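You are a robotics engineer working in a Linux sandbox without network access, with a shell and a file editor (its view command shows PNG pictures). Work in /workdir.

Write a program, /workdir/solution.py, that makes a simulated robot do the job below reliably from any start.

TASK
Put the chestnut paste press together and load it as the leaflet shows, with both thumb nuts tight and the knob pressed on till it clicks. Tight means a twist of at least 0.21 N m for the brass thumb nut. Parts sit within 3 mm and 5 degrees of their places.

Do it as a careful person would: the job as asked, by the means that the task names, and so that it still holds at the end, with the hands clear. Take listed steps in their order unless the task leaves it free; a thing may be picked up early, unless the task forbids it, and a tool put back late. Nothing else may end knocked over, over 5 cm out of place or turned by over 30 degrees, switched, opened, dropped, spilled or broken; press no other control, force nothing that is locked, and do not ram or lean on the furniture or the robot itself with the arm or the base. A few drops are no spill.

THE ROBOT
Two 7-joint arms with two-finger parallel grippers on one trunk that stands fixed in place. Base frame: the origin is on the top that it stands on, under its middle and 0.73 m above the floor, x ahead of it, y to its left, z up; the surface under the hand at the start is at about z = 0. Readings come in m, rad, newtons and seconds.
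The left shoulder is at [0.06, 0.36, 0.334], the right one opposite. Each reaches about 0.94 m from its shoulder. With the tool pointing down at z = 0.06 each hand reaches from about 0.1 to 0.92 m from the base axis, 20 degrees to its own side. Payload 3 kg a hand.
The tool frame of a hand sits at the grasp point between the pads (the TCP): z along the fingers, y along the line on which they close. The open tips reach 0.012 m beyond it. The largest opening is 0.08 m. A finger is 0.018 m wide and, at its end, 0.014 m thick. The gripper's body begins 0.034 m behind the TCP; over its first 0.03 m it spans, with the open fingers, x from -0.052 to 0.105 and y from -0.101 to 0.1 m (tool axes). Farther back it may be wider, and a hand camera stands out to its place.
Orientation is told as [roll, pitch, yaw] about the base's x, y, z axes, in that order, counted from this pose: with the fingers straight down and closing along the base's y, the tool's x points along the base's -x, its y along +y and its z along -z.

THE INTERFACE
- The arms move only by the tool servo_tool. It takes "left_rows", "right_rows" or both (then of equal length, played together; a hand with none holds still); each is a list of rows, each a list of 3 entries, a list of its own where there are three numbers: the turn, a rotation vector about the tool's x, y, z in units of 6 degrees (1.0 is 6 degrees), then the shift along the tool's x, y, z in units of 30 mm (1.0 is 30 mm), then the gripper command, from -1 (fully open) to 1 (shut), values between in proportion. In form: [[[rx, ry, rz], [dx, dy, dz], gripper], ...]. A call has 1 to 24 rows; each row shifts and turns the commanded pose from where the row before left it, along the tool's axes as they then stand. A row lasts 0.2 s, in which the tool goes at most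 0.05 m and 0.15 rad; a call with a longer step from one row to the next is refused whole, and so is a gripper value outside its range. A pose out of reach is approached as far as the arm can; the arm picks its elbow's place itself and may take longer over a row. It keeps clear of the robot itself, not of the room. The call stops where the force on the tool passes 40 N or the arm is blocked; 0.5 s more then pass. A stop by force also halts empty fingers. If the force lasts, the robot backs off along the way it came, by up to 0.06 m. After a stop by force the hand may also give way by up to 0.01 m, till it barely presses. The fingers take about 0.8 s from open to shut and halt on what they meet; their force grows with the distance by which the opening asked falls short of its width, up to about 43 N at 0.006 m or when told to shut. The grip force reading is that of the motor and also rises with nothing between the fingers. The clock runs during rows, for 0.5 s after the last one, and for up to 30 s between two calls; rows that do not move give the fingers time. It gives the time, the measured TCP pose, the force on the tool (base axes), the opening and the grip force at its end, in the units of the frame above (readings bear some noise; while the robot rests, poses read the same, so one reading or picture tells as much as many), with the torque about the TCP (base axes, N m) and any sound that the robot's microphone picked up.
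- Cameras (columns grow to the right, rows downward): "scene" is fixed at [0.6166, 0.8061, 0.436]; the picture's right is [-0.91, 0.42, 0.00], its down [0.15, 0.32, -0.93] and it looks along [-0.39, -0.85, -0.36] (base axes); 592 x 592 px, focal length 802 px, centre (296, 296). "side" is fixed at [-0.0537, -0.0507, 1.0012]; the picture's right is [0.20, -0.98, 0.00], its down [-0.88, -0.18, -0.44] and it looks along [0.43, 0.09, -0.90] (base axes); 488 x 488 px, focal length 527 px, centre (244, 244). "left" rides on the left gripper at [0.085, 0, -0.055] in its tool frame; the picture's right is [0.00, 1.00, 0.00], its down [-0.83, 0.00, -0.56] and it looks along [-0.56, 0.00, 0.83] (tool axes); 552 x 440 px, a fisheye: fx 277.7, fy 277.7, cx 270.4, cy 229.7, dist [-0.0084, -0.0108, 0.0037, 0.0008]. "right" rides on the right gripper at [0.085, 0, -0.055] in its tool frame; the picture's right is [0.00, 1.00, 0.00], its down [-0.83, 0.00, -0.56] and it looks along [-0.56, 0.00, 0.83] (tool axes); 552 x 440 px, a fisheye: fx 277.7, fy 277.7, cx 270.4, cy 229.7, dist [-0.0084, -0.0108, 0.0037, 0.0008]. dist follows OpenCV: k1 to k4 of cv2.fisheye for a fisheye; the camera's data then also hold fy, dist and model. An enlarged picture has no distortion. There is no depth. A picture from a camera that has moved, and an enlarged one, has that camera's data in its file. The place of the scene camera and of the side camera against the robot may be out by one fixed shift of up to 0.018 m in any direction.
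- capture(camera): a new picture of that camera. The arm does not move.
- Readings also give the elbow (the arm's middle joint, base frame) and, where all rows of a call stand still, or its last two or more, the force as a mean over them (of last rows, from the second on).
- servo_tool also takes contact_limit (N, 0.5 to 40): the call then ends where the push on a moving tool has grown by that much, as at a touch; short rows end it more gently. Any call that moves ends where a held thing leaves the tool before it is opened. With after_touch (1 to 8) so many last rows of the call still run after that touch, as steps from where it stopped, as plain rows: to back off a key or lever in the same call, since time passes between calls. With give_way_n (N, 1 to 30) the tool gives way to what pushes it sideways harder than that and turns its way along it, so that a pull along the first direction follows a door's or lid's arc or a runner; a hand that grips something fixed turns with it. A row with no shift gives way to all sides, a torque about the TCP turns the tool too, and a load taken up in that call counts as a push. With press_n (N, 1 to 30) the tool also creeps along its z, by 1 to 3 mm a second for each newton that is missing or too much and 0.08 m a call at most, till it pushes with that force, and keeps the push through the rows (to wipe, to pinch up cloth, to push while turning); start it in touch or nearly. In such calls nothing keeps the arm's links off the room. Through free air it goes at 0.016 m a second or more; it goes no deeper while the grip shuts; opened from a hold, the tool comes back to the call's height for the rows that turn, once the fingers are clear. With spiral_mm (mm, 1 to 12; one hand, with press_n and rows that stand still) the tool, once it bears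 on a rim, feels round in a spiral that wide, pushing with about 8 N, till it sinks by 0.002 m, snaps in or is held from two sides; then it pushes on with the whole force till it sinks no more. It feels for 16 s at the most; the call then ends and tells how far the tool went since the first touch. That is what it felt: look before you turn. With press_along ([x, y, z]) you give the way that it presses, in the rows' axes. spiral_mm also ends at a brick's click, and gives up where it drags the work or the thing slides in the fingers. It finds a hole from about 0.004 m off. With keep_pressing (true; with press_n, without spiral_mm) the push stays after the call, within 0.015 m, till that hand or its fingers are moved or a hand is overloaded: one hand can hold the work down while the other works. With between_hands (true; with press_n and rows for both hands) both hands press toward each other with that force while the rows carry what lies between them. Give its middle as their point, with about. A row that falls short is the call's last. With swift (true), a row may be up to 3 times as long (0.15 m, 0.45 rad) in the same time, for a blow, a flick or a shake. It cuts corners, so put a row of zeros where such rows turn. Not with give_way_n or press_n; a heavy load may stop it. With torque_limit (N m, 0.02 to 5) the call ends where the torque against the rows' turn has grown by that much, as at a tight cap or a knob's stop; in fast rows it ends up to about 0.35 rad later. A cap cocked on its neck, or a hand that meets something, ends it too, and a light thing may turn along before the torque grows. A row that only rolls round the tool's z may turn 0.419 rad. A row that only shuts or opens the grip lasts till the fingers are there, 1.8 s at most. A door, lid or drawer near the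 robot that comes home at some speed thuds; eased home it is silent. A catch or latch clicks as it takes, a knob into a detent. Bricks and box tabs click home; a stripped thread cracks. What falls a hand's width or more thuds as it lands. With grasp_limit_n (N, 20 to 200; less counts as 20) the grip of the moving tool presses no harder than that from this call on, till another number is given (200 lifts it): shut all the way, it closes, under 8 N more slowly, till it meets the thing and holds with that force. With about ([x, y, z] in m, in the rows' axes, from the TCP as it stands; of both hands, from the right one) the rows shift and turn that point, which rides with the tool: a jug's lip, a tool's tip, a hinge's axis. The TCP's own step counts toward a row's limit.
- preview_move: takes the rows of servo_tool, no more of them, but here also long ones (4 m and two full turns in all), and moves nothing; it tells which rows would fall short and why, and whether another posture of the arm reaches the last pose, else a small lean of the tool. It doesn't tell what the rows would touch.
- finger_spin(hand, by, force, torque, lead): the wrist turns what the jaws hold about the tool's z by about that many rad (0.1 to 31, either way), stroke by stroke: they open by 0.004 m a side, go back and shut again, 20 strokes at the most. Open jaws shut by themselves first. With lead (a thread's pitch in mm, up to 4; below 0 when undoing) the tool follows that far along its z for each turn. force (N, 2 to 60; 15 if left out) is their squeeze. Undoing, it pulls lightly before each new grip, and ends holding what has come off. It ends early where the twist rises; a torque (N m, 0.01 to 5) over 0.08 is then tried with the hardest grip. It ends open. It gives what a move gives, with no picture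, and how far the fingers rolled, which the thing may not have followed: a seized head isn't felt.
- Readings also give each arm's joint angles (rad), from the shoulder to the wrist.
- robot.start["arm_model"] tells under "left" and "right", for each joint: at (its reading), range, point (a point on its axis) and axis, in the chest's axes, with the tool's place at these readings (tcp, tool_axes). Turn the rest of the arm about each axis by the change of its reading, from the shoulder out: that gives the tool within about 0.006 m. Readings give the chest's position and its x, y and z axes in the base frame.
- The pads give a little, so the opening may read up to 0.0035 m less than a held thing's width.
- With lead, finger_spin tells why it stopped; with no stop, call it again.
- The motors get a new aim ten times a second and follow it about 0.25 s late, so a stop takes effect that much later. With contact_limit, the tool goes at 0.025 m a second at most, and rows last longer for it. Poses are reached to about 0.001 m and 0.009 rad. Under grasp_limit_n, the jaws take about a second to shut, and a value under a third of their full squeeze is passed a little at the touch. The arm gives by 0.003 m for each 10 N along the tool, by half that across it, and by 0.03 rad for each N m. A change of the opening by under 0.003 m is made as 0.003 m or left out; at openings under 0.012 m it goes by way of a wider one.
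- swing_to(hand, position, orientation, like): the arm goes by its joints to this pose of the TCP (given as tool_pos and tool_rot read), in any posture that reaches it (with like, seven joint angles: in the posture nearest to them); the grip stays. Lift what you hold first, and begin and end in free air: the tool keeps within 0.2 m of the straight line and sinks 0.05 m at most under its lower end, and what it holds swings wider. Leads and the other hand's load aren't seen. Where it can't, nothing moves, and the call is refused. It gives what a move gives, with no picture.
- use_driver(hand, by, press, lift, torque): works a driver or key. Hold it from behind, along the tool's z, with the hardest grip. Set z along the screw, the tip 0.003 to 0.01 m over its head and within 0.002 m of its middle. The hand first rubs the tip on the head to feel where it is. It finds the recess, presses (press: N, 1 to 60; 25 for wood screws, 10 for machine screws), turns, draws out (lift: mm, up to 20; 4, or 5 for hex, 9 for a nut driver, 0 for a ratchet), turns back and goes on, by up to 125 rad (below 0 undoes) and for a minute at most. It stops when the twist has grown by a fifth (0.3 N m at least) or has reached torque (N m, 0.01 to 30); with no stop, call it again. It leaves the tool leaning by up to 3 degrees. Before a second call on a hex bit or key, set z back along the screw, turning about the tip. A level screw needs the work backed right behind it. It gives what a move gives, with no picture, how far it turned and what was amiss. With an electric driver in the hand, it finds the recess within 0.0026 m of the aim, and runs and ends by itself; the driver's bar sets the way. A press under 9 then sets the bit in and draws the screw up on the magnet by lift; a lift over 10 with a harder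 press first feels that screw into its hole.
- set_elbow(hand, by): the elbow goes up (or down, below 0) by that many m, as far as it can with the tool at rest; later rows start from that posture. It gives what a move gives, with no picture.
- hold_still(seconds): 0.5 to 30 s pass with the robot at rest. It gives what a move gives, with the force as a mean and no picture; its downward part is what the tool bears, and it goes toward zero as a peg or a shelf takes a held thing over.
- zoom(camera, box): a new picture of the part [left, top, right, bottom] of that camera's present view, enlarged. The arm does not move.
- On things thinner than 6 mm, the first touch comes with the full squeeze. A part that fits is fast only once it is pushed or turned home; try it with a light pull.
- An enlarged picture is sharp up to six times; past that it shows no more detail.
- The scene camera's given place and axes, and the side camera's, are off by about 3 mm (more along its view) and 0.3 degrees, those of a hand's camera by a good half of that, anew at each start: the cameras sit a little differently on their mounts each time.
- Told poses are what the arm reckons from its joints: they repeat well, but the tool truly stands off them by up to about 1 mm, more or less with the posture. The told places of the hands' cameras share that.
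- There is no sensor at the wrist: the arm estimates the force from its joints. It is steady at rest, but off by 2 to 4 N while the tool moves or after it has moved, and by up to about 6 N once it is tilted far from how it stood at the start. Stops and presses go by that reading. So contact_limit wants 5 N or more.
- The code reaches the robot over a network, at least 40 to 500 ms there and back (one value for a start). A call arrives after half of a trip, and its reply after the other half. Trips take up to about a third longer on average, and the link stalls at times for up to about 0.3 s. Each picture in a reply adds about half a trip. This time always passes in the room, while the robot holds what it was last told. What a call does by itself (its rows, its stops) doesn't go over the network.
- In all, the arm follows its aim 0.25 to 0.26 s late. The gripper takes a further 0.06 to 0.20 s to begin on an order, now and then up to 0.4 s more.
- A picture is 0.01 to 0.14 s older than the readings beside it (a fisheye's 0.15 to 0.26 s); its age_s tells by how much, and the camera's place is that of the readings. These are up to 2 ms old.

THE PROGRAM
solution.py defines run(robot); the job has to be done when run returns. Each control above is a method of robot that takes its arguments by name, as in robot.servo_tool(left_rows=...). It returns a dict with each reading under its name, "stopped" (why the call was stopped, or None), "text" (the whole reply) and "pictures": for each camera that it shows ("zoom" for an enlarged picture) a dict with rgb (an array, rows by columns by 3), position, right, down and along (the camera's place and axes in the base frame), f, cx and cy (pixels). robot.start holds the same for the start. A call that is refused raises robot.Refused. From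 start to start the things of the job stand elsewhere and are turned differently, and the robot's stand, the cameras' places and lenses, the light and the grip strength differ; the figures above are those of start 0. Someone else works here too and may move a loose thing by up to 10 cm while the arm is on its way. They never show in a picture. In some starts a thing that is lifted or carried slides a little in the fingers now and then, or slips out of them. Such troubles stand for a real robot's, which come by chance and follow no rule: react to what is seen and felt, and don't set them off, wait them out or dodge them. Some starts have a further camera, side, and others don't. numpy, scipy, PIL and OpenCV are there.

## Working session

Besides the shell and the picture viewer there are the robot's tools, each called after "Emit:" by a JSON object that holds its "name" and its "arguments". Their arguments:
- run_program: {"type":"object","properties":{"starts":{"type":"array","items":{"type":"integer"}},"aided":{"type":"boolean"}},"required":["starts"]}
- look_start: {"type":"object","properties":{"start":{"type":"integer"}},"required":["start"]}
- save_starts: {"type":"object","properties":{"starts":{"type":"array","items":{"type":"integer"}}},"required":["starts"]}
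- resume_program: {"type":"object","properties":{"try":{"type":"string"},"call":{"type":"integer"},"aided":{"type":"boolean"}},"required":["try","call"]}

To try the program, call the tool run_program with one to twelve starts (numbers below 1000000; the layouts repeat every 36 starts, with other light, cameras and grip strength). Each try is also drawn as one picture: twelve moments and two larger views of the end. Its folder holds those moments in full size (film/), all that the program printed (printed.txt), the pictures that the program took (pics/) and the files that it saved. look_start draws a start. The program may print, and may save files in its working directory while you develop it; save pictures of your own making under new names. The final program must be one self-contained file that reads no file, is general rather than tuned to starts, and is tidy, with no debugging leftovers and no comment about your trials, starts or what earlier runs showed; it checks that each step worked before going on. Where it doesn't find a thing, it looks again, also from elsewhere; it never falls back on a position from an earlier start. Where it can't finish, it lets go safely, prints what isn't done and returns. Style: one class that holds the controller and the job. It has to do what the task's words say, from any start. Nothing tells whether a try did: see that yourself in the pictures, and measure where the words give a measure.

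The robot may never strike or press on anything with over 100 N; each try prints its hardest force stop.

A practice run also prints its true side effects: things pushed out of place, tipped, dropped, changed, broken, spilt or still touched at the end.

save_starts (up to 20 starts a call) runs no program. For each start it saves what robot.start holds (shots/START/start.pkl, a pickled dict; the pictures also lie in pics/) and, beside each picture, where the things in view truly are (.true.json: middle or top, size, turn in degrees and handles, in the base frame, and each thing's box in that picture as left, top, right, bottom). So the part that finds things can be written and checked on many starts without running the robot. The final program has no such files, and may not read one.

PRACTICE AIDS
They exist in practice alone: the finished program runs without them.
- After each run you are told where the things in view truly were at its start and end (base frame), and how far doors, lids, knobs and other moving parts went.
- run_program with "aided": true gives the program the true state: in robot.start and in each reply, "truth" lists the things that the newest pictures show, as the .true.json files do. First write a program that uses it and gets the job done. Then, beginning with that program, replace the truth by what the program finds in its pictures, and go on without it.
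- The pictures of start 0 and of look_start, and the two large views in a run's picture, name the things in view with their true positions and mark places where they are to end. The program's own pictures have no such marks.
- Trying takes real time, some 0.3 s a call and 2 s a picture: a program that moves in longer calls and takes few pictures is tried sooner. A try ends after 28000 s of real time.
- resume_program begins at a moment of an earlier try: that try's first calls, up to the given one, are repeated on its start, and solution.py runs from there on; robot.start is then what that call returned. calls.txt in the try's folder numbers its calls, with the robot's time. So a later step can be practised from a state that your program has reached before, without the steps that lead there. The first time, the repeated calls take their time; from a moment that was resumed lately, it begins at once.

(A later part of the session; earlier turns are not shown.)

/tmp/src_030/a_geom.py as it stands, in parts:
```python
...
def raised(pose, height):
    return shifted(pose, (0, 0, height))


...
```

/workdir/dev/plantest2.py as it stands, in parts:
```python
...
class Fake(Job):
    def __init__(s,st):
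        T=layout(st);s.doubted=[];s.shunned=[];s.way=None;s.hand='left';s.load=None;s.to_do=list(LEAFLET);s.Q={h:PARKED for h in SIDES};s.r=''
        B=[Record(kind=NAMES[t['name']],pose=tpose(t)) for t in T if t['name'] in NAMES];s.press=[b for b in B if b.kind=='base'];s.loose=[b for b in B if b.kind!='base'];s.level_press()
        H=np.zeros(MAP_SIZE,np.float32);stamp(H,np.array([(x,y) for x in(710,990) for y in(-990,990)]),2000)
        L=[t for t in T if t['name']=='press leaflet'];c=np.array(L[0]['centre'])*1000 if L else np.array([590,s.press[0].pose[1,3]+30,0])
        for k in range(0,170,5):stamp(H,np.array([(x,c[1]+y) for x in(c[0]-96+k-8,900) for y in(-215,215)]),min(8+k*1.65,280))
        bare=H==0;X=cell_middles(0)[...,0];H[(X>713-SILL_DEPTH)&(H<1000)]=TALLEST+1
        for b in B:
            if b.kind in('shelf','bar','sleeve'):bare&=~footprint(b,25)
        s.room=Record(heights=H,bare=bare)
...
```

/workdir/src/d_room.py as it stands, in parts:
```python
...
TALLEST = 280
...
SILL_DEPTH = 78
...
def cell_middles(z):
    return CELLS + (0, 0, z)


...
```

```bash
cd /workdir && cat dev/trace.py dev/plantest2.py dev/diag.py dev/lib.py dev/rep.py dev/build.sh dev/par.sh dev/log.sh dev/e dev/ed.py
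```

```text
# ======================= development tracer =======================
import zlib as _z, base64 as _b, pickle as _pk, time as _tm, os as _os, sys as _sys
np.set_printoptions(suppress=True, precision=1, linewidth=200)
_NAMES={'press base':'base','catch cup':'cup','barrel shelf':'shelf','perforated die':'die','red seal ring':'ring','clear barrel':'barrel','chestnut paste roll':'paste','piston':'piston','long sleeve':'sleeve','top bar':'bar','guide bush':'bush','brass thumb nut':'nut','round knob':'knob'}
class _Rec:
    def __init__(s,robot,n=0):
        s.r=robot;s.Refused=robot.Refused;s.start=robot.start;s.n=n;s.truth=[];s.f=open('replies.pkl','wb') if not OFFLINE else None;s.keep('start',{},robot.start)
    def keep(s,name,kw,r):
        if isinstance(r,dict) and r.get('pictures'):s.truth=r.get('truth') or []
        if s.f:
            if isinstance(r,dict):
                r={k:v for k,v in r.items() if k!='arm_model'}
                r['pictures']={k:{**p,'rgb':None} for k,p in (r.get('pictures') or {}).items()};r.pop('text',None)
            _pk.dump((name,kw,r),s.f);s.f.flush()
    def __getattr__(s,name):
        def call(**kw):
            try:r=getattr(s.r,name)(**kw)
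            except s.Refused as e:s.keep(name,kw,str(e));print('   REFUSED',name,str(e)[:200]);raise
            s.n+=1;s.keep(name,kw,r);return r
        return call
class Traced(Job):
    def say(s,*a): print(f"#{s.robot.n} {s.readings['t']:.0f}s",*a,flush=True)
    def true(s,body):
        c=apply(body.pose,(0,0,SHAPES[body.kind].height/2));T=[t for t in s.robot.truth if _NAMES.get(t['name'])==body.kind]
        if not T:return None,None
        t=min(T,key=lambda t:norm(np.array(t['centre'])*1000-c));return c-np.array(t['centre'])*1000,t
    def err(s,body):
        e,t=s.true(body)
        if e is None:return ''
        y=f" dyaw {(yaw_of(body.pose)/DEG-t['yaw']+90)%180-90:.1f}" if SHAPES[body.kind].slab else ''
        return f"ERR {body.kind} {e@s.pose()[:3,:3]*(1,1,-1)} lean {lean_of(body.pose)/DEG:.1f}/{t['tilt']}{y}"
    def command(s,name,**kw):
        try:return super().command(name,**kw)
        finally:
            r=s.readings;f=_sys._getframe(1);names=[]
            while f and f.f_code.co_name not in('carry_out','run'):
                if f.f_code.co_name not in('play','<genexpr>','glide','lift','command'):names.append(f.f_code.co_name)
                f=f.f_back
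            names=[n for i,n in enumerate(names) if n not in names[:i]]
            s.say('  .',s.hand[0],'<'.join(names[:2]),s.pose()[:3,3],f"u={s.underside():.1f}" if s.load else '',f"w={s.opening():.1f}",'F',np.array(r[s.hand+'_contact_force']),f"tq {r[s.hand+'_wrist_torque'][2]}" if 'roll' in names else '',('STOP '+r['stopped'][r['stopped'].find(':')+1:][:60]) if r['stopped'] else '',('HEARD '+str(r['heard'])) if r.get('heard') else '')
    def survey(s):
        t=_tm.process_time();super().survey()
        s.say('SURVEY cpu %.0f'%(_tm.process_time()-t),'base',s.press[0].pose[:2,3],round(yaw_of(s.press[0].pose)/DEG),' '.join(f"{p.kind}({p.pose[0,3]:.0f},{p.pose[1,3]:.0f}{'' if lean_of(p.pose)<.07 else ',L%.0f'%(lean_of(p.pose)/DEG)}):{p.likeness:.2f}" for p in s.loose))
    def plan(s,step,part):
        t=_tm.process_time();p=super().plan(step,part)
        s.say('PLAN',step.kind,'cost %.1f'%p.cost,'' if p.cost==np.inf else f"{p.pick.hand} tilt {lean_of(p.pick.tool@frame(rotation=FINGERS_DOWN))/DEG:.0f} pick {p.pick.cost:.1f} put {p.put.cost:.1f} {'' if p.final else 'RELAY'+str(p.put.stance[:2,3])}",'cpu %.0f'%(_tm.process_time()-t));return p
    def carry_out(s,step):
        s.say('=====',step.kind)
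        if s.robot.f:open(f'state{s.robot.n}.z','wb').write(_z.compress(_pk.dumps((s.robot.n,{k:v for k,v in s.__dict__.items() if k not in('robot','readings','last','survey','free_hand','get_ready')}))))
        return super().carry_out(step)
    def hover(s,way):
        ok=super().hover(way)
        if not ok:s.say('HOVER refused',s.joints(),way.high,way.low)
        return ok
    def look_at(s,points):
        s.last=super().look_at(points);return s.last
    def sight_part(s,part):
        p0=part.pose.copy()
        try:super().sight_part(part)
        finally:s.say('PART',part.kind,'moved',part.pose[:3,3]-p0[:3,3],'like %.2f'%likeness([s.last],part,s.loose+s.press),s.err(part))
    def sight_load(s,view,others):
        g=s.load.grasp.copy();s.held=Record(kind=s.load.part.kind,pose=view.tool@inverse(g));before=s.err(s.held)
        try:s.held=super().sight_load(view,others);return s.held
        finally:s.say('LOAD',s.held.kind,'change',(inverse(s.load.grasp)-inverse(g))[:3,3],turn_between(g,s.load.grasp)/DEG,'sup %.2f'%support(view,[s.held],others),s.err(s.held),'| prior',before[4:])
    def sight_press(s,points,reach):
        p0=s.press[0].pose.copy()
        try:super().sight_press(points,reach)
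        finally:
            g=next(p for p in s.press if p.kind==s.load.step.gates[0][0]);a,b=s.true(s.held)[0],s.true(g)[0]
            s.say('PRESS',reach,'moved',s.press[0].pose[:3,3]-p0[:3,3],'%.1f'%((yaw_of(s.press[0].pose)-yaw_of(p0))/DEG),'sup %.2f'%support(s.last,s.press,[s.held]),s.err(g),'' if a is None or b is None else f"REL {(a-b)@s.pose()[:3,:3]}")
    def sight_seat(s,step,yaw):
        p=super().sight_seat(step,yaw)
        s.say('SEAT',step.kind,*(('sup %.2f'%p.support,'off',p.pose[:3,3]-s.seat_of(step)[:3,3],s.err(p)) if p else ['NONE']));return p
RESUME=None
OFFLINE=False
def run(robot):
    if RESUME:
        n,state=_pk.loads(_z.decompress(_b.b64decode(RESUME)));job=Traced.__new__(Traced);job.__dict__.update(state);job.robot=_Rec(robot,n);job.readings=robot.start
        job.to_do=LEAFLET[len(LEAFLET)-len(job.to_do):];job.get_ready=lambda:None
    else:job=Traced(_Rec(robot))
    job.run();job.say('END cpu %.0f'%_tm.process_time())
# offline: true layouts -> plan all steps and routes
import sys;sys.path.insert(0,'/workdir/dev')
from lib import *
exec(open('/workdir/src/h_job.py').read())
class Fake(Job):
    def __init__(s,st):
        T=layout(st);s.doubted=[];s.shunned=[];s.hand='left';s.load=None;s.to_do=list(LEAFLET);s.Q={h:PARKED for h in SIDES};s.r=''
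        B=[Record(kind=NAMES[t['name']],pose=tpose(t)) for t in T if t['name'] in NAMES];s.press=[b for b in B if b.kind=='base'];s.loose=[b for b in B if b.kind!='base'];s.level_press()
        H=np.zeros(MAP_SIZE,np.float32);stamp(H,np.array([(x,y) for x in(710,990) for y in(-990,990)]),2000)
        L=[t for t in T if t['name']=='press leaflet'];c=np.array(L[0]['centre'])*1000 if L else np.array([590,s.press[0].pose[1,3]+30,0])
        for k in range(0,170,5):stamp(H,np.array([(x,c[1]+y) for x in(c[0]-96+k-8,900) for y in(-215,215)]),min(8+k*1.65,280))
        bare=H==0
        for b in B:
            if b.kind in('shelf','bar','sleeve'):bare&=~footprint(b,25)
        s.room=Record(heights=H,bare=bare)
    def joints(s,h=None):return s.Q[h or s.hand]
    def opening(s,h=None):return s.w
    def swing(s,q):
        try:s.r+=str(len(route(s.maps(s.hand),s.hand,s.joints(),q,s.skin())))
        except RuntimeError:s.r+='X'
        s.Q[s.hand]=q
if __name__=='__main__':
  for st in map(int,sys.argv[1:]):
    s=Fake(st);t0=time.time();print(st,end=': ')
    for step in LEAFLET:
        for k in range(3):
            p=min((s.plan(step,part) for part in s.loose if part.kind==step.kind),key=lambda p:p.cost)
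            if p.cost==np.inf:print(step.kind,'NONE',end=', ');part=next(q for q in s.loose if q.kind==step.kind);s.loose=[q for q in s.loose if q is not part];break
            h=p.pick.hand;part=p.part;s.r='';s.w=step.width+12;s.load=None;s.use(h,p.angle);s.swing(p.pick.high);s.loose=[q for q in s.loose if q is not part]
            s.load=Record(part=part,grasp=p.put.grasp);s.swing(p.put.high);s.load=None
            if p.cost>7 or 'X' in s.r:print(f"{step.kind} {h[0]}{lean_of(p.pick.tool@frame(rotation=FINGERS_DOWN))/DEG:.0f} {p.pick.cost:.0f}+{p.put.cost:.0f}{'' if p.final else 'R'} [{s.r}]",end=', ')
            if p.final:break
            part.pose=p.put.stance;s.loose.append(part)
        part.pose=s.seat_of(step);s.press.append(part);s.to_do.pop(0)
    print('%.0fs'%(time.time()-t0),flush=True)
from plantest2 import *
import collections
def diag(st,kind,which='pick',tilts=(0,12,-12,24,-24,36,-36,48,60),idx=None):
    s=Fake(st)
    for step in LEAFLET:
        parts=[p for p in s.loose if p.kind==step.kind]
        if step.kind==kind:break
        if parts:s.loose=[q for q in s.loose if q is not parts[0]];parts[0].pose=s.seat_of(step);s.press.append(parts[0])
    part=min(parts,key=lambda p:p.pose[0,3]);pose=part.pose if which=='pick' else raised(s.seat_of(step),step.short);print(st,kind,pose[:3,3])
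    for h in SIDES:
        ang=waiting_angle(OTHER[h],[pose]);M=s.maps(h,ang,part);skin=hand_skin(step.width+(12 if which=='pick' else 8))
        for t in tilts:
            C=collections.Counter();best=None
            for spot in step.spots:
              for stance in alike(kind,pose):
                T=stance@grasp_of(step,spot,t*DEG);room=clearance(M,apply(T,skin))
                if room<2:C['room']+=1;continue
                q=None
                for k,rise in enumerate(np.linspace(0,max(TALLEST+step.tip-T[2,3],30),5)):
                    q,c=easiest_posture(h,raised(T,rise),q)
                    if q is None:C[f'ik{k}']+=1;break
                    if not arm_is_clear(M,h,q):C[f'arm{k}']+=1;break
                else:
                    w=descent_to(M,h,T,skin,TALLEST+step.tip);C['ok']+=1
                    if not best or w.cost<best.cost:best=w;best.room=room
            if len(C)>1 or 'room' not in C:print('  ',h,t,dict(C),*((round(best.cost,1),best.room,best.low,best.high) if best else ()))
if __name__=='__main__':
    for a in sys.argv[1:]:a=a.split(',');diag(int(a[0]),*a[1:])
import pickle,sys,time,os,json,glob
_src=''.join(open('/workdir/src/'+f).read()+'\n' for f in sorted(os.listdir('/workdir/src')) if f.endswith('.py') and f<'h')
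exec(compile(_src,'/tmp/all.py','exec'));open('/tmp/all.py','w').write(_src)
from PIL import Image
np.set_printoptions(suppress=True,precision=2,linewidth=170)
NAMES={'press base':'base','catch cup':'cup','barrel shelf':'shelf','perforated die':'die','red seal ring':'ring','clear barrel':'barrel','chestnut paste roll':'paste','piston':'piston','long sleeve':'sleeve','top bar':'bar','guide bush':'bush','brass thumb nut':'nut','round knob':'knob'}
def tpose(t):
    k=NAMES[t['name']];c=np.array(t['centre'])*1000
    return upright((c[0],c[1],(c[2]-SHAPES[k].height/2+t['foot_top_z'][0]*1000)/2),t['yaw']*DEG)
_a=34.2*DEG;_M=np.array([[0,1,0],[-np.cos(_a),0,-np.sin(_a)],[-np.sin(_a),0,np.cos(_a)]]).T
TOLD={'left':frame((85.8,-.75,-55.3),_M),'right':frame((84.65,-.75,-55.3),_M)}
def mkview(p,h,r,mount=None):
    v=view_of(p,told_eye(p)@inverse(TOLD[h]),TOLD[h] if mount is None else mount[h]);v.hand=h;v.raw=p['rgb']
    if mount is not None:mask_hand(v,r[h+'_opening']*1000)
    return v
def mounts(V): return {h:shifted(TOLD[h],-mount_error(mkview(p,h,r))) for k,h,p,r in V if k=='open'}
def survey(st):
    V=pickle.load(open(f'/workdir/runs/008_start{st}/views.pkl','rb'));T=[]
    for k,h,p,r in V:
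        for t in r['truth']:
            if not any(u['name']==t['name'] and norm(np.subtract(u['centre'],t['centre']))<.01 for u in T):T.append(t)
    return V,T
def draw(view,bodies,others=(),k=2,colour=(255,0,255)):
    im=cv2.resize(view.raw,None,fx=k,fy=k,interpolation=cv2.INTER_CUBIC)
    for b in bodies:
        e=edges_shown(view,b,[*bodies,*others])
        if len(e):
            for q in project(view,e[:,:3]):cv2.circle(im,tuple(np.round(((q+.5)*k-.5)*16).astype(int).tolist()),int(10*k),colour,-1,cv2.LINE_AA,4)
    return im
def sheet(ims,size=550,cols=3,out='/workdir/pics/a.png',tags=None):
    W=np.zeros(((len(ims)+cols-1)//cols*size,cols*size,3),np.uint8)
    for i,m in enumerate(ims):
        k=size/max(m.shape[:2]);m=cv2.resize(m,None,fx=k,fy=k,interpolation=cv2.INTER_AREA)[:size,:size].copy()
        if tags:cv2.putText(m,str(tags[i]),(4,14),0,.5,(255,255,0),1)
        W[i//cols*size:i//cols*size+m.shape[0],i%cols*size:i%cols*size+m.shape[1]]=m
    Image.fromarray(W).save(out)
def closeups(runs=('012','013','016','022')):
    M=mounts(survey(0)[0])
    for run in runs:
        for tag,h,p,s,tr in pickle.load(open(f'/workdir/runs/{run}_start0/shots.pkl','rb')):
            yield tag,mkview(p,h,s,M),[Record(kind=t['kind'],pose=t['pose'].copy()) for t in tr]
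def layout(st):
    T=[]
    for f in glob.glob(f'/workdir/shots/{st}/pics/*.true.json'):
        d=json.load(open(f));d=d if isinstance(d,list) else d.get('things',d)
        for t in d:
            if not any(u['name']==t['name'] and norm(np.subtract(u['centre'],t['centre']))<.01 for u in T):T.append(t)
    return T
import pickle,glob,cv2,numpy as np
from PIL import Image
def rundir(run):return glob.glob(f'/workdir/runs/{run}*')[0]
def replies(run,refused=False):
    """index = call number; pictures get 'file'"""
    d=rundir(run);f=open(d+'/replies.pkl','rb');out=[]
    while True:
        try:out.append(pickle.load(f))
        except EOFError:break
    fs=[x for x in sorted(glob.glob(d+'/pics/*.png'),key=lambda x:int(x.split('/')[-1].split('_')[0])) if '/000_' not in x]
    for n,k,r in out[1:]:
        if isinstance(r,dict):
            for p in r['pictures'].values():p['file']=fs.pop(0)
    for k,p in out[0][2]['pictures'].items():p['file']=f'{d}/pics/000_{k}.png'
    return out if refused else [x for x in out if not isinstance(x[2],str)]
def pic(r):
    p=dict(next(iter(r['pictures'].values())));p['rgb']=np.array(Image.open(p['file']).convert('RGB'));return p
def state(run,n):
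    import zlib;return pickle.loads(zlib.decompress(open(f'{rundir(run)}/state{n}.z','rb').read()))[1]
#!/bin/bash
cd /workdir
if [ "$1" = final ]; then cat src/*.py > solution.py; else cat src/*.py dev/trace.py > solution.py; fi
if [ -n "$2" ]; then python3 -c "
import base64,sys
s=open('solution.py').read();open('solution.py','w').write(s.replace('RESUME=None','RESUME=%r'%base64.b64encode(open('$2','rb').read())))"; fi
python3 -c "compile(open('solution.py').read(),'s','exec')"
#!/bin/bash
export OMP_NUM_THREADS=1 OPENBLAS_NUM_THREADS=1
cd /workdir/dev; python3 $1 $2 > /tmp/a.txt 2>&1 & python3 $1 $3 > /tmp/b.txt 2>&1; wait; cat /tmp/a.txt /tmp/b.txt
#!/bin/bash
# compact log of a run: dev/log.sh 024 [pattern]
grep -v '   \. ' /workdir/runs/$1*/printed.txt -h | grep -E "${2:-.}" | sed -E 's/ +/ /g; s/\[ /[/g; s/ \| prior.*//' | cut -c1-${W:-150}
#!/bin/bash
cd /workdir/dev; (echo "from ed import sub"; cat) > /tmp/edit.py; PYTHONPATH=/workdir/dev python3 /tmp/edit.py && /workdir/dev/build.sh
def sub(f,a,b):
    f={'A':'src/a_geom.py','B':'src/b_kin.py','C':'src/c_parts.py','D':'src/d_room.py','E':'src/e_vision.py','F':'src/f_find.py','G':'src/g_plan.py','H':'src/h_job.py','T':'dev/trace.py'}.get(f,f)
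    f='/workdir/'+f;s=open(f).read();assert s.count(a)==1,(f,a[:80],s.count(a));open(f,'w').write(s.replace(a,b))
```

```bash
cd /workdir && python3 - <<'EOF'
p='dev/plantest2.py';s=open(p).read()
s=s.replace("        bare=H==0\n","        bare=H==0;X=cell_middles(0)[...,0];H[(X>713-SILL_DEPTH)&(H<1000)]=TALLEST+1\n")
s=s.replace("s.doubted=[];s.shunned=[];","s.doubted=[];s.shunned=[];s.way=None;")
open(p,'w').write(s)
EOF
time dev/par.sh plantest2.py "0 1 2 3 4 5 6 7 8 9" "10 11 12 13 14 15 16 17 18 19"
```

```text
0: shelf r0 1+11 [121], ring NONE, 41s
1: shelf r0 1+10 [121], die l0 4+4 [1XX], ring NONE, bar r24 3+2 [121], 46s
2: cup r12 1+2R [121], shelf r0 1+10 [121], ring NONE, 44s
3: shelf l36 2+1R [211], shelf r0 1+10 [111], ring NONE, sleeve l24 1+5 [211], sleeve l12 1+5 [11], bar l24 2+3 [11], bush l12 1+4 [111], 38s
4: shelf r0 1+5 [121], die r48 1+3 [111], ring NONE, nut r0 10+2 [11], nut l24 8+1R [1XX], 44s
5: cup l12 2+1R [121], shelf r0 2+11 [221], ring NONE, piston r36 2+1 [211], 43s
6: shelf l36 3+1R [211], shelf r0 1+10 [221], die l0 1+1R [221], ring NONE, sleeve l0 2+1R [211], sleeve l12 1+5 [211], bar l12 3+3 [11], nut r0 1+9 [11], nut r12 2+1R [1X1], 91s
7: shelf r0 1+10 [121], ring NONE, sleeve r12 1+3 [111], 30s
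8: cup r0 5+3 [22], die l0 1+7 [221], ring NONE, barrel l0 1+6 [111], sleeve l0 2+5 [111], bar l24 2+2 [11], nut r0 5+2 [111], nut NONE, 39s
9: shelf r0 1+10 [111], die l60 4+2 [221], ring NONE, sleeve l0 1+6 [211], bar l12 2+3 [11], 35s
10: shelf r0 2+10 [111], ring NONE, sleeve r24 2+3 [111], bar l12 3+2 [11], bush l36 4+2 [11], nut l0 1+1R [111], knob NONE, 63s
11: cup NONE, shelf l24 3+1R [11], shelf r0 1+11 [121], die l60 2+3 [211], ring NONE, barrel r0 5+1R [1XX], barrel r12 1+4 [111], sleeve l12 1+5 [211], sleeve l48 1+6 [11], bar l24 1+3 [11], bush r36 4+3 [122], nut l0 1+7 [221], nut NONE, 88s
12: shelf r0 2+10 [111], ring NONE, sleeve r12 1+3 [121], bar l24 2+2 [11], 35s
13: shelf l36 4+1R [211], shelf r0 1+10 [221], ring NONE, sleeve r12 2+4 [11], sleeve l12 1+5 [211], bar l12 3+4 [11], 31s
14: cup l0 5+3 [XX], shelf l0 3+10 [111], ring NONE, piston l36 2+1 [111], sleeve l12 2+3 [111], nut r48 4+2R [11], 44s
15: shelf r0 1+10 [221], ring NONE, 26s
16: cup r24 5+1R [22], shelf r0 10+10 [111], ring NONE, bar l12 3+2 [11], knob l48 3+1 [121], 43s
17: shelf r0 1+10 [121], die r48 3+2 [111], ring NONE, barrel r48 5+4 [12], paste l36 4+3 [111], piston r48 3+1 [211], 34s
18: cup r0 4+3 [XX], shelf l12 4+1R [211], ring NONE, sleeve l0 1+1R [211], 72s
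19: cup r24 4+1R [111], shelf r0 1+10 [121], die l0 10+2 [121], ring NONE, nut l12 1+1R [11], 53s
real	8m8.705s
user	15m15.955s
sys	0m3.824s
```

```bash
cd /workdir/dev && python3 diag.py 0,ring 0,ring,put 0,shelf,put; diff <(cat /tmp/src_030/c_parts.py) ../src/c_parts.py | head -60; grep -n "def grasp_of" -A8 /tmp/src_030/g_plan.py
```

```text
0 ring [ 314.   -142.      0.25]
   left 0 {'arm0': 16, 'ok': 44, 'room': 12} 0.7 30 [ 1.1   0.66  0.    2.04 -0.    0.44 -1.58] [ 1.09  0.16  0.01  1.99 -0.    0.99 -1.58]
   left 12 {'ok': 44, 'arm0': 17, 'room': 11} 0.7 30 [1.14 0.67 0.01 1.96 0.   0.72 0.02] [1.14 0.21 0.   1.88 0.   1.25 0.02]
   left -12 {'arm0': 14, 'room': 16, 'ok': 42} 0.7 30 [ 1.05  0.68  0.06  1.94  0.1   0.71 -2.71] [ 1.09  0.23  0.02  1.87  0.1   1.23 -2.67]
   left 24 {'ok': 46, 'arm0': 13, 'room': 13} 0.7 30 [ 1.13  0.76  0.01  1.76 -0.    1.04  0.02] [1.13 0.36 0.01 1.67 0.01 1.54 0.02]
   left -24 {'room': 27, 'arm0': 3, 'ok': 42} 0.7 30 [ 1.08  0.77  0.05  1.75  0.04  1.04 -2.99] [ 1.11  0.36  0.01  1.66  0.07  1.53 -2.98]
   left 36 {'ok': 47, 'room': 25} 0.7 30 [ 1.14  0.9  -0.01  1.51  0.02  1.36  0.01] [1.13 0.52 0.01 1.43 0.01 1.82 0.02]
   left 48 {'ok': 42, 'ik4': 1, 'room': 29} 0.8 30 [ 1.14  1.08 -0.01  1.2   0.02  1.7   0.01] [1.13 0.72 0.   1.14 0.02 2.12 0.02]
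   right 0 {'ik1': 6, 'ok': 51, 'ik2': 3, 'room': 12} 1.6 30 [ 0.7   0.34  0.    2.79 -0.01  0.01 -1.49] [ 0.71 -0.53 -0.01  2.73 -0.01  0.94 -1.49]
   right 12 {'ik3': 3, 'ok': 41, 'ik1': 12, 'ik2': 5, 'room': 11} 1.2 30 [ 0.75  0.32 -0.1   2.72 -0.23  0.3  -0.26] [ 0.68 -0.45  0.01  2.63 -0.09  1.15 -0.41]
   right -12 {'ok': 34, 'ik1': 15, 'room': 16, 'ik2': 7} 1.2 30 [ 0.59  0.32  0.16  2.71  0.38  0.27 -2.71] [ 0.72 -0.46 -0.03  2.64  0.15  1.11 -2.45]
   right 24 {'ik1': 6, 'ok': 37, 'arm0': 4, 'ik3': 5, 'room': 13, 'ik2': 7} 0.9 30 [ 0.67  0.35 -0.01  2.59 -0.09  0.62 -0.06] [ 0.65 -0.31  0.02  2.5  -0.05  1.38 -0.11]
   right -24 {'room': 27, 'ik3': 8, 'ik1': 4, 'ik2': 8, 'ok': 25} 1.0 30 [ 0.57  0.36  0.12  2.59  0.34  0.58 -2.88] [ 0.68 -0.32 -0.03  2.51  0.21  1.32 -2.68]
   right 36 {'ik2': 6, 'ik1': 4, 'ik3': 6, 'ok': 29, 'room': 25, 'ik4': 2} 0.7 30 [ 0.7   0.44 -0.03  2.43 -0.08  0.89 -0.06] [ 0.72 -0.16 -0.04  2.36 -0.07  1.57 -0.09]
   right 48 {'ik2': 5, 'ok': 28, 'ik4': 1, 'room': 29, 'ik0': 5, 'ik1': 2, 'ik3': 2} 0.8 30 [ 0.78  0.55 -0.04  2.27 -0.17  1.15 -0.1 ] [ 0.5  -0.02  0.25  2.23 -0.17  1.75 -0.18]
0 ring [181.    6.   90.5]
6a7,8
> FALLEN = 30 * DEG
> UPSIDE_DOWN = 150 * DEG
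124a127,130
> # How far the finger tips go down a part that stands on its head, and its width there.
> HEAD_GRIPS = {"cup": (12, 48), "die": (7, 35), "bush": (9, 19.3), "nut": (11.5, 28), "knob": (10, 25.8)}
> 
> 
133a140,150
> 
> 
> def corners_of(kind, pose):
>     return apply(pose, SHAPES[kind].creases[:, :3])
> 
> 
> def resting(kind, lean, yaw):
>     """The pose of a part that rests on the table at a lean, with its middle above the origin."""
>     pose = frame(rotation=spin(2, yaw) @ spin(1, lean))
>     x, y, _ = apply(pose, (0, 0, SHAPES[kind].height / 2))
>     return shifted(pose, (-x, -y, -corners_of(kind, pose)[:, 2].min()))
13:def grasp_of(step, spot, tilt):
14-    """The tool's pose in the frame of the part that it holds."""
15-    axes = tool_axes(0, tilt)
16-    height = step.tip + 6 * np.cos(tilt) + 9 * abs(np.sin(tilt))
17-    return frame((*spot, height) - (FINGER_TIP - 6) * axes[:, 2], axes)
18-
19-
20-def grasp_on(part, grasp):
21-    """The tool's pose for a grasp of a part, leaving aside how the part leans."""Traceback (most recent call last):
  File "/workdir/dev/diag.py", line 28, in <module>
    for a in sys.argv[1:]:a=a.split(',');diag(int(a[0]),*a[1:])
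                                         ~~~~^^^^^^^^^^^^^^^^^^
  File "/workdir/dev/diag.py", line 25, in diag
    if not best or w.cost<best.cost:best=w;best.room=room
                                           ^^^^^^^^^
AttributeError: 'NoneType' object has no attribute 'room' and no __dict__ for setting new attributes
```

```bash
cd /workdir/dev && diff /tmp/src_030/g_plan.py ../src/g_plan.py | sed -n 1,90p; diff /tmp/src_030/b_kin.py ../src/b_kin.py; diff /tmp/src_030/d_room.py ../src/d_room.py
```

```text
10c10,14
< WAYPOINTS = [(-0.5, 2.5), (-0.05, 2.05)]
---
> WAYPOINTS = [(-0.5, 2.5), (-0.05, 2.05), (-0.5, 1.5)]
> 
> # Ways to stand a fallen part up: the side on which the hand leans, its tilt and how far it then turns.
> TURNS = ([(1, tilt, 96) for tilt in (-36, -30, -24, -18, -12)] + [(-1, tilt, 96) for tilt in (60, 48, 36)]
>          + [(side, tilt, 0) for tilt in (0, 24, 36) for side in (1, -1)])
16c20,21
<     height = step.tip + 6 * np.cos(tilt) + 9 * abs(np.sin(tilt))
---
>     reach = 6 * abs(np.cos(tilt)) + 9 * abs(np.sin(tilt))
>     height = step.tip + (reach if abs(tilt) < 130 * DEG else -reach)
19a25,31
> def fits_hand(kind, grasp):
>     """Whether a part that is held in a grasp leaves the body of the hand free."""
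>     form, points = SHAPES[kind], apply(grasp, HAND_SKIN)
>     within = (abs(points[:, :2]) < form.slab[:2]).all(1) if form.slab else norm(points[:, :2]) < form.radius
>     return not (within & (abs(points[:, 2] - form.height / 2) < form.height / 2 + 3)).any()
> 
> 
21c33,35
<     """The tool's pose for a grasp of a part, leaving aside how the part leans."""
---
>     """The tool's pose for a grasp of a part, leaving aside a slight lean of the part."""
>     if lean_of(part.pose) > 4 * DEG:
>         return part.pose @ grasp
42c56
<     room = clearance(maps, apply(tool, skin))
---
>     room = clearance(maps, apply(raised(tool, -1), skin))
56c70
<     """The range of the last joint, about its present angle, in which the hand touches nothing."""
---
>     """How far the tool can roll back and forth from a posture without touching anything."""
60,61c74,75
<         while (JOINT_LOW[6] + 0.45 < joints[6] + roll + way < JOINT_HIGH[6] - 0.45 and clearance(
<                 maps, apply(pose @ upright((0, 0, 0), SIDES[hand] * (roll + way)), skin)) >= 4):
---
>         while (way * SIDES[hand] * (joints[6] + SIDES[hand] * roll - np.mean([JOINT_LOW[6], JOINT_HIGH[6]])) < 0.23
>                and clearance(maps, apply(pose @ upright((0, 0, 0), roll + way), skin)) >= 4):
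63c77
<         ends.append(joints[6] + roll)
---
>         ends.append(roll)
68c82
<     """The clearance of a swing between two postures; -1 if it strays too far from a straight line."""
---
>     """The clearance of a swing between two postures; -1 if the tool dips or the arm touches on the way."""
71,73c85,86
<     path = np.array([pose[:3, 3] for pose in poses])
<     if (norm(path - np.linspace(path[0], path[-1], len(path))).max() > 150
<             or path[:, 2].min() < min(path[0, 2], path[-1, 2]) - 30
---
>     heights = [pose[2, 3] for pose in poses]
>     if (min(heights) < min(heights[0], heights[-1]) - 30
76a90,95
> 
> 
> def stray(hand, start, goal):
>     """How far the tool leaves the straight line in a swing."""
>     path = np.array([forward(hand, joints)[:3, 3] for joints in np.linspace(start, goal, 9)])
>     return norm(path - np.linspace(path[0], path[-1], 9)).max()
10c10
< PARKED = np.array([-1.5, -0.3, 0, 2.45, 0, 1.14, 0])
---
> PARKED = np.array([-1.5, 0, 0, 0.95, 0, 2.2, 0])
15c15
< # The hand without its fingers, as boxes in the tool frame: (x from, to, y from, to, z from, to).
---
> # The hand without fingers and camera, as boxes in the tool frame: (x from, to, y from, to, z from, to).
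17,19c17,19
<               (-52, -27, -16, 16, -86, -44), (66, 105, -14, 14, -74, -35),
<               (25, 85, -13, 13, -102, -60), (-44, 44, -22, 22, -190, -103),
<               (-35, 35, -92, 50, -190, -103)]
---
>               (-52, -27, -16, 16, -86, -44), (25, 85, -13, 13, -102, -60),
>               (-44, 44, -22, 22, -190, -103), (-35, 35, -92, 50, -190, -103)]
> CAMERA_CUBE = frame((85, 0, -55), spin(1, -34 * DEG))
112c112
< HAND_SKIN = np.vstack([box_skin(box) for box in HAND_BOXES])
---
> HAND_SKIN = np.vstack([box_skin(box) for box in HAND_BOXES] + [apply(CAMERA_CUBE, box_skin((-15, 15) * 3))])
11a12
> SILL_DEPTH = 78
36a38,39
>     if lean_of(pose) > FALLEN:
>         stamp(heights, corners_of(kind, pose), corners_of(kind, pose)[:, 2].max())
51,52c54,55
<     stamp(heights, circle(62), 62)
<     stamp(heights, np.array([(x, y) for x in (-100, 73) for y in (-33, 33)]), 115)
---
>     stamp(heights, circle(55), 62)
>     stamp(heights, np.vstack([circle(12, 0, x, y) for x in (-88, 61) for y in (-18, 18)]), 110)
```

```bash
cd /workdir && dev/e <<'EOF'
sub('G',"raised(tool, -1), skin","raised(tool, -0.8), skin")
EOF
cd dev && python3 diag.py 0,ring,put 2>&1 | tail -8
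```

```text
Traceback (most recent call last):
  File "/workdir/dev/diag.py", line 28, in <module>
    for a in sys.argv[1:]:a=a.split(',');diag(int(a[0]),*a[1:])
                                         ~~~~^^^^^^^^^^^^^^^^^^
  File "/workdir/dev/diag.py", line 25, in diag
    if not best or w.cost<best.cost:best=w;best.room=room
                   ^^^^^^
AttributeError: 'NoneType' object has no attribute 'cost'
```

Emit:
{"name": "run_program", "arguments": {"starts": [0,1], "aided": true}}

```text
start 0: the program ran to its end; ended at 697 s after 325 calls; force stops 0; side effects: none; picture: runs/031_start0/film.png
truly, at the start (base frame, m): press base middle [0.181, 0.006, 0.089], turned 140.0 degrees; catch cup middle [0.152, -0.158, 0.01], turned -56.0 degrees; barrel shelf middle [0.269, 0.281, 0.019], turned -13.0 degrees; perforated die middle [0.302, 0.167, 0.015], turned 177.0 degrees; red seal ring middle [0.314, -0.142, 0.004], turned -94.0 degrees; clear barrel middle [0.398, 0.026, 0.025], turned 164.0 degrees; chestnut paste roll middle [0.417, 0.106, 0.018], turned 11.0 degrees; piston middle [0.206, -0.3, 0.043], turned 98.0 degrees; long sleeve middle [0.446, 0.323, 0.053], turned -121.0 degrees; long sleeve middle [0.418, 0.275, 0.053], turned -121.0 degrees; top bar middle [0.289, 0.365, 0.02], turned -13.0 degrees; guide bush middle [0.433, -0.175, 0.009], turned 98.0 degrees; brass thumb nut middle [0.38, -0.273, 0.007], turned 87.0 degrees; brass thumb nut middle [0.425, -0.343, 0.007], turned -160.0 degrees; round knob middle [0.461, -0.23, 0.013], turned -99.0 degrees; press leaflet middle [0.595, 0.109, 0.133], turned -88.0 degrees
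truly, at the end (base frame, m): press base middle [0.181, 0.006, 0.089], turned 140.0 degrees; catch cup middle [0.182, 0.006, 0.028], turned -145.0 degrees; barrel shelf middle [0.182, 0.006, 0.066], turned 140.0 degrees; perforated die middle [0.182, 0.006, 0.077], turned -113.0 degrees; red seal ring middle [0.314, -0.142, 0.004], turned -94.0 degrees; clear barrel middle [0.398, 0.026, 0.025], turned 164.0 degrees; chestnut paste roll middle [0.417, 0.106, 0.018], turned 11.0 degrees; piston middle [0.206, -0.3, 0.043], turned 98.0 degrees; long sleeve middle [0.446, 0.323, 0.053], turned -121.0 degrees; long sleeve middle [0.418, 0.275, 0.053], turned -121.0 degrees; top bar middle [0.289, 0.365, 0.02], turned -13.0 degrees; guide bush middle [0.433, -0.175, 0.009], turned 98.0 degrees; brass thumb nut middle [0.38, -0.273, 0.007], turned 87.0 degrees; brass thumb nut middle [0.425, -0.343, 0.007], turned -160.0 degrees; round knob middle [0.461, -0.23, 0.013], turned -99.0 degrees
truly, parts that move: window sash turns from 0 (shut) to 80 (open) degrees: 0 at the start, 0 to 0 on the way, 0 at the end
nut(427,-344):0.84 nut(382,-273):0.80 knob(462,-231):0.75 piston(207,-300):0.71 sleeve(417,275):0.71 sleeve(446,324):0.71 barrel(397,27):0.44
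#292 602s ===== ring
#292 602s PLAN ring cost inf  cpu 1
ring: no hand can bring it to its place
#293 627s   . l grip<free_hand [278.8 140.4 366.4]  w=80.0 F [ 0.2 -1.3  0.2]   
#294 629s   . r swing_straight<swing [  90.8 -791.9  732.6]  w=80.0 F [-2.9 -0.3  1.3]   
#295 630s   . l grip<survey [278.8 140.4 366.4]  w=80.0 F [ 0.2 -1.3  0.1]   
#296 633s   . l swing_straight<swing [418.4 521.5 366.7]  w=80.0 F [-0.3 -1.2  0.7]   
#297 634s   . l survey<advance [418.5 521.  366.5]  w=80.0 F [-0.2 -1.2  0.8]   
#300 637s   . l swing_straight<swing [508.8 179.5 366.1]  w=80.0 F [-1.5 -1.   1.3]   
#301 638s   . l survey<advance [508.6 180.7 365.9]  w=80.0 F [-2.  -0.7  1.6]   
#304 642s   . l swing_straight<swing [278.2 140.7 366.7]  w=80.0 F [-1.  -1.5 -0.7]   
#305 644s   . l survey<advance [278.1 140.6 366.6]  w=80.0 F [-1.3 -1.3 -0.4]   
#308 648s   . l swing_straight<swing [445.  509.  575.3]  w=80.0 F [-1.1 -1.5 -0.7]   
#309 652s   . l swing_straight<swing [ 91.4 791.8 732.6]  w=80.0 F [-2.   0.6  0.4]   
#310 653s   . r grip<survey [  90.5 -792.   732.7]  w=80.0 F [-2.2 -0.7  1.3]   
#311 656s   . r swing_straight<swing [ 418.1 -478.1  367. ]  w=80.0 F [-1.2 -1.2 -1. ]   
#312 657s   . r survey<advance [ 418.1 -478.6  367.2]  w=80.0 F [-1.1 -1.2 -1.1]   
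#315 661s   . r swing_straight<swing [ 507.7 -178.4  367.4]  w=80.0 F [-0.6 -1.2 -0.9]   
#316 662s   . r survey<advance [ 507.6 -178.5  367.4]  w=80.0 F [-0.9 -1.2 -0.9]   
#319 666s   . r swing_straight<swing [ 277.2 -139.3  366.9]  w=80.0 F [-0.9 -1.8 -0.2]   
#320 667s   . r survey<advance [ 277.6 -139.2  366.9]  w=80.0 F [-0.9 -1.9 -0.1]   
#322 667s SURVEY cpu 22 base [181.5   5.9] 140 bar(289,366):0.72 ring(315,-142):0.94 paste(418,106):0.81 bush(435,-175):0.91 nut(427,-344):0.85 nut(382,-273):0.85 knob(462,-231):0.76 piston(207,-300):0.72 sleeve(446,324):0.72 sleeve(417,276):0.71 barrel(397,27):0.45
#322 667s ===== ring
#322 667s PLAN ring cost inf  cpu 1
ring: no hand can bring it to its place
#323 691s   . r grip<free_hand [ 277.6 -139.2  366.9]  w=80.0 F [-0.8 -2.  -0.4]   
Not done: ring, barrel, paste, piston, sleeve, sleeve, bar, bush, nut, nut, knob
#324 694s   . r swing_straight<swing [ 445.  -508.4  575.4]  w=80.0 F [-1.9  0.1  0.2]   
#325 697s   . r swing_straight<swing [  90.2 -791.6  733. ]  w=80.0 F [ 0.2 -0.7 -1.1]   
#325 697s END cpu 200

start 1: the program ran to its end; ended at 1508 s after 835 calls; force stops 0; side effects: none; picture: runs/031_start1/film.png
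truly, at the start (base frame, m): press base middle [0.165, 0.045, 0.089], turned 1.0 degrees; catch cup middle [0.262, -0.338, 0.01], turned -131.0 degrees; barrel shelf middle [0.253, 0.195, 0.019], turned 33.0 degrees; perforated die middle [0.059, -0.124, 0.015], turned -2.0 degrees; red seal ring middle [0.582, -0.226, 0.004], turned 171.0 degrees; clear barrel middle [0.403, 0.058, 0.025], turned -77.0 degrees; chestnut paste roll middle [0.178, -0.186, 0.018], turned 105.0 degrees; piston middle [0.532, -0.144, 0.043], turned 49.0 degrees; long sleeve middle [0.408, 0.365, 0.053], turned -109.0 degrees; long sleeve middle [0.39, 0.312, 0.053], turned -109.0 degrees; top bar middle [0.207, 0.268, 0.02], turned 33.0 degrees; guide bush middle [0.272, -0.113, 0.009], turned 11.0 degrees; brass thumb nut middle [0.369, -0.249, 0.007], turned 13.0 degrees; brass thumb nut middle [0.356, -0.172, 0.007], turned -77.0 degrees; round knob middle [0.325, 0.065, 0.013], turned 173.0 degrees; press leaflet middle [0.576, 0.14, 0.133], turned -90.0 degrees
truly, at the end (base frame, m): press base middle [0.165, 0.046, 0.089], turned 1.0 degrees; catch cup middle [0.166, 0.047, 0.028], turned -120.0 degrees; barrel shelf middle [0.165, 0.046, 0.066], turned 1.0 degrees; perforated die middle [0.166, 0.046, 0.077], turned -112.0 degrees; red seal ring middle [0.166, 0.045, 0.081], turned 31.0 degrees; clear barrel middle [0.166, 0.046, 0.11], turned -46.0 degrees; chestnut paste roll middle [0.166, 0.047, 0.108], turned 46.0 degrees; piston middle [0.165, 0.046, 0.167], turned 129.0 degrees; long sleeve middle [0.227, 0.047, 0.111], turned -140.0 degrees; long sleeve middle [0.104, 0.045, 0.111], turned 36.0 degrees; top bar middle [0.165, 0.046, 0.157], turned 1.0 degrees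; guide bush middle [0.165, 0.046, 0.161], turned 47.0 degrees; brass thumb nut middle [0.227, 0.047, 0.169], turned -28.0 degrees; brass thumb nut middle [0.103, 0.045, 0.169], turned -156.0 degrees; round knob middle [0.165, 0.046, 0.213], turned 104.0 degrees
 w=36.1 F [0.1 1.2 0.6]   
#812 1469s LOAD knob change [ 0.1 -0.   0.7] [ 0.2 -0.3  0. ] sup 0.50 ERR knob [-0.7  0.1 -0.3] lean 0.2/0 | prior knob [-0.7  0.1  0.4] lean 0.5/0
#812 1469s PRESS 8 moved [ 0.5  0.7 -1.1] 0.3 sup 0.74 ERR piston [-0.7  0.4 -0.6] lean 0.1/0 REL [-0.  -0.4 -0.2]
#813 1472s   . r go_down<look_over_seat [164.7  46.  277.5] u=254.1 w=36.1 F [-0.3  0.2  1.6]   
#814 1472s LOAD knob change [ 0.1  0.  -0.1] [ 0.1  0.1 -0. ] sup 0.52 ERR knob [-1.2  0.2 -0.8] lean 0.3/0 | prior knob [-1.3  0.2 -0.9] lean 0.2/0
#814 1472s PRESS 3 moved [-0.2 -0.2  0.4] -0.1 sup 0.75 ERR piston [-0.7  0.1 -0.2] lean 0.1/0 REL [-0.5  0.1  0.6]
#815 1475s   . r pass_gate<insert [164.4  46.1 248.2] u=224.9 w=36.1 F [-0.8  1.3  1.5]   
#816 1477s   . r pass_gate<insert [165.   45.8 240.9] u=217.6 w=36.1 F [-1.4  0.6  2. ]   
#817 1478s   . r pass_gate<insert [165.1  46.  238.4] u=215.1 w=36.1 F [-0.7  0.5  1.8]   
#818 1479s   . r pass_gate<insert [165.1  46.1 236.7] u=213.4 w=36.1 F [-0.8  0.8  1.8]   
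#819 1480s   . r lower_to<pass_gate [165.1  45.8 228.8] u=205.5 w=36.1 F [-0.2  1.   2.9]   
#820 1481s   . r slide_home<insert [165.1  45.8 229. ] u=205.7 w=36.1 F [-0.1  1.1  2.7]   
#821 1483s   . r lower_to<slide_home [165.2  46.7 227.6] u=204.3 w=36.1 F [-1.   0.4  3.3]   
#822 1484s   . r grip<let_go [165.2  46.6 227.6]  w=46.1 F [-1.   0.6  3.7]   
#823 1485s   . r let_go<fit_in [165.2  45.6 245.9]  w=46.1 F [-0.7  0.2  1.2]   
#824 1486s   . r press_home<fit_in [164.1  46.7 257.3]  w=46.1 F [-0.2  0.7  1.9]   
#825 1488s   . r grip<press_home [164.1  46.7 257. ]  w=0.0 F [-0.2  0.6  1.9]   
#826 1490s   . r press_home<fit_in [165.3  46.9 245.1]  w=0.0 F [-0.6  0.4  1.9]   
#827 1492s   . r press_home<fit_in [165.9  46.3 254.8]  w=0.0 F [ 0.1 -0.2 -0.7]   
#828 1494s   . r press_home<fit_in [164.5  47.1 245. ]  w=0.0 F [0.1 0.7 1.9]   
#829 1496s   . r press_home<fit_in [164.7  47.2 251.9]  w=0.0 F [-0.1  0.7 -0.2]   HEARD snap
#830 1498s   . r press_home<fit_in [164.9  47.4 262. ]  w=0.0 F [-0.7  0.5  0.1]   
#831 1499s   . r grip<press_home [164.8  47.4 262. ]  w=59.6 F [-0.7  0.6  0. ]   
#832 1501s   . r fit_in [164.6  47.3 307. ]  w=59.6 F [-0.6 -0.3  1.2]   
#833 1501s SEAT knob sup 0.61 off [ 0.1  0.  -0.8] ERR knob [-0.7 -0.1  1.7] lean 0.1/0
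#834 1505s   . r swing_straight<swing [ 553.7 -401.2  540.8]  w=59.6 F [-1.3  0.9  1.9]   
#835 1508s   . r swing_straight<swing [  90.3 -791.8  732.8]  w=59.6 F [-0.5 -0.8  0.8]   
#835 1508s END cpu 248
```

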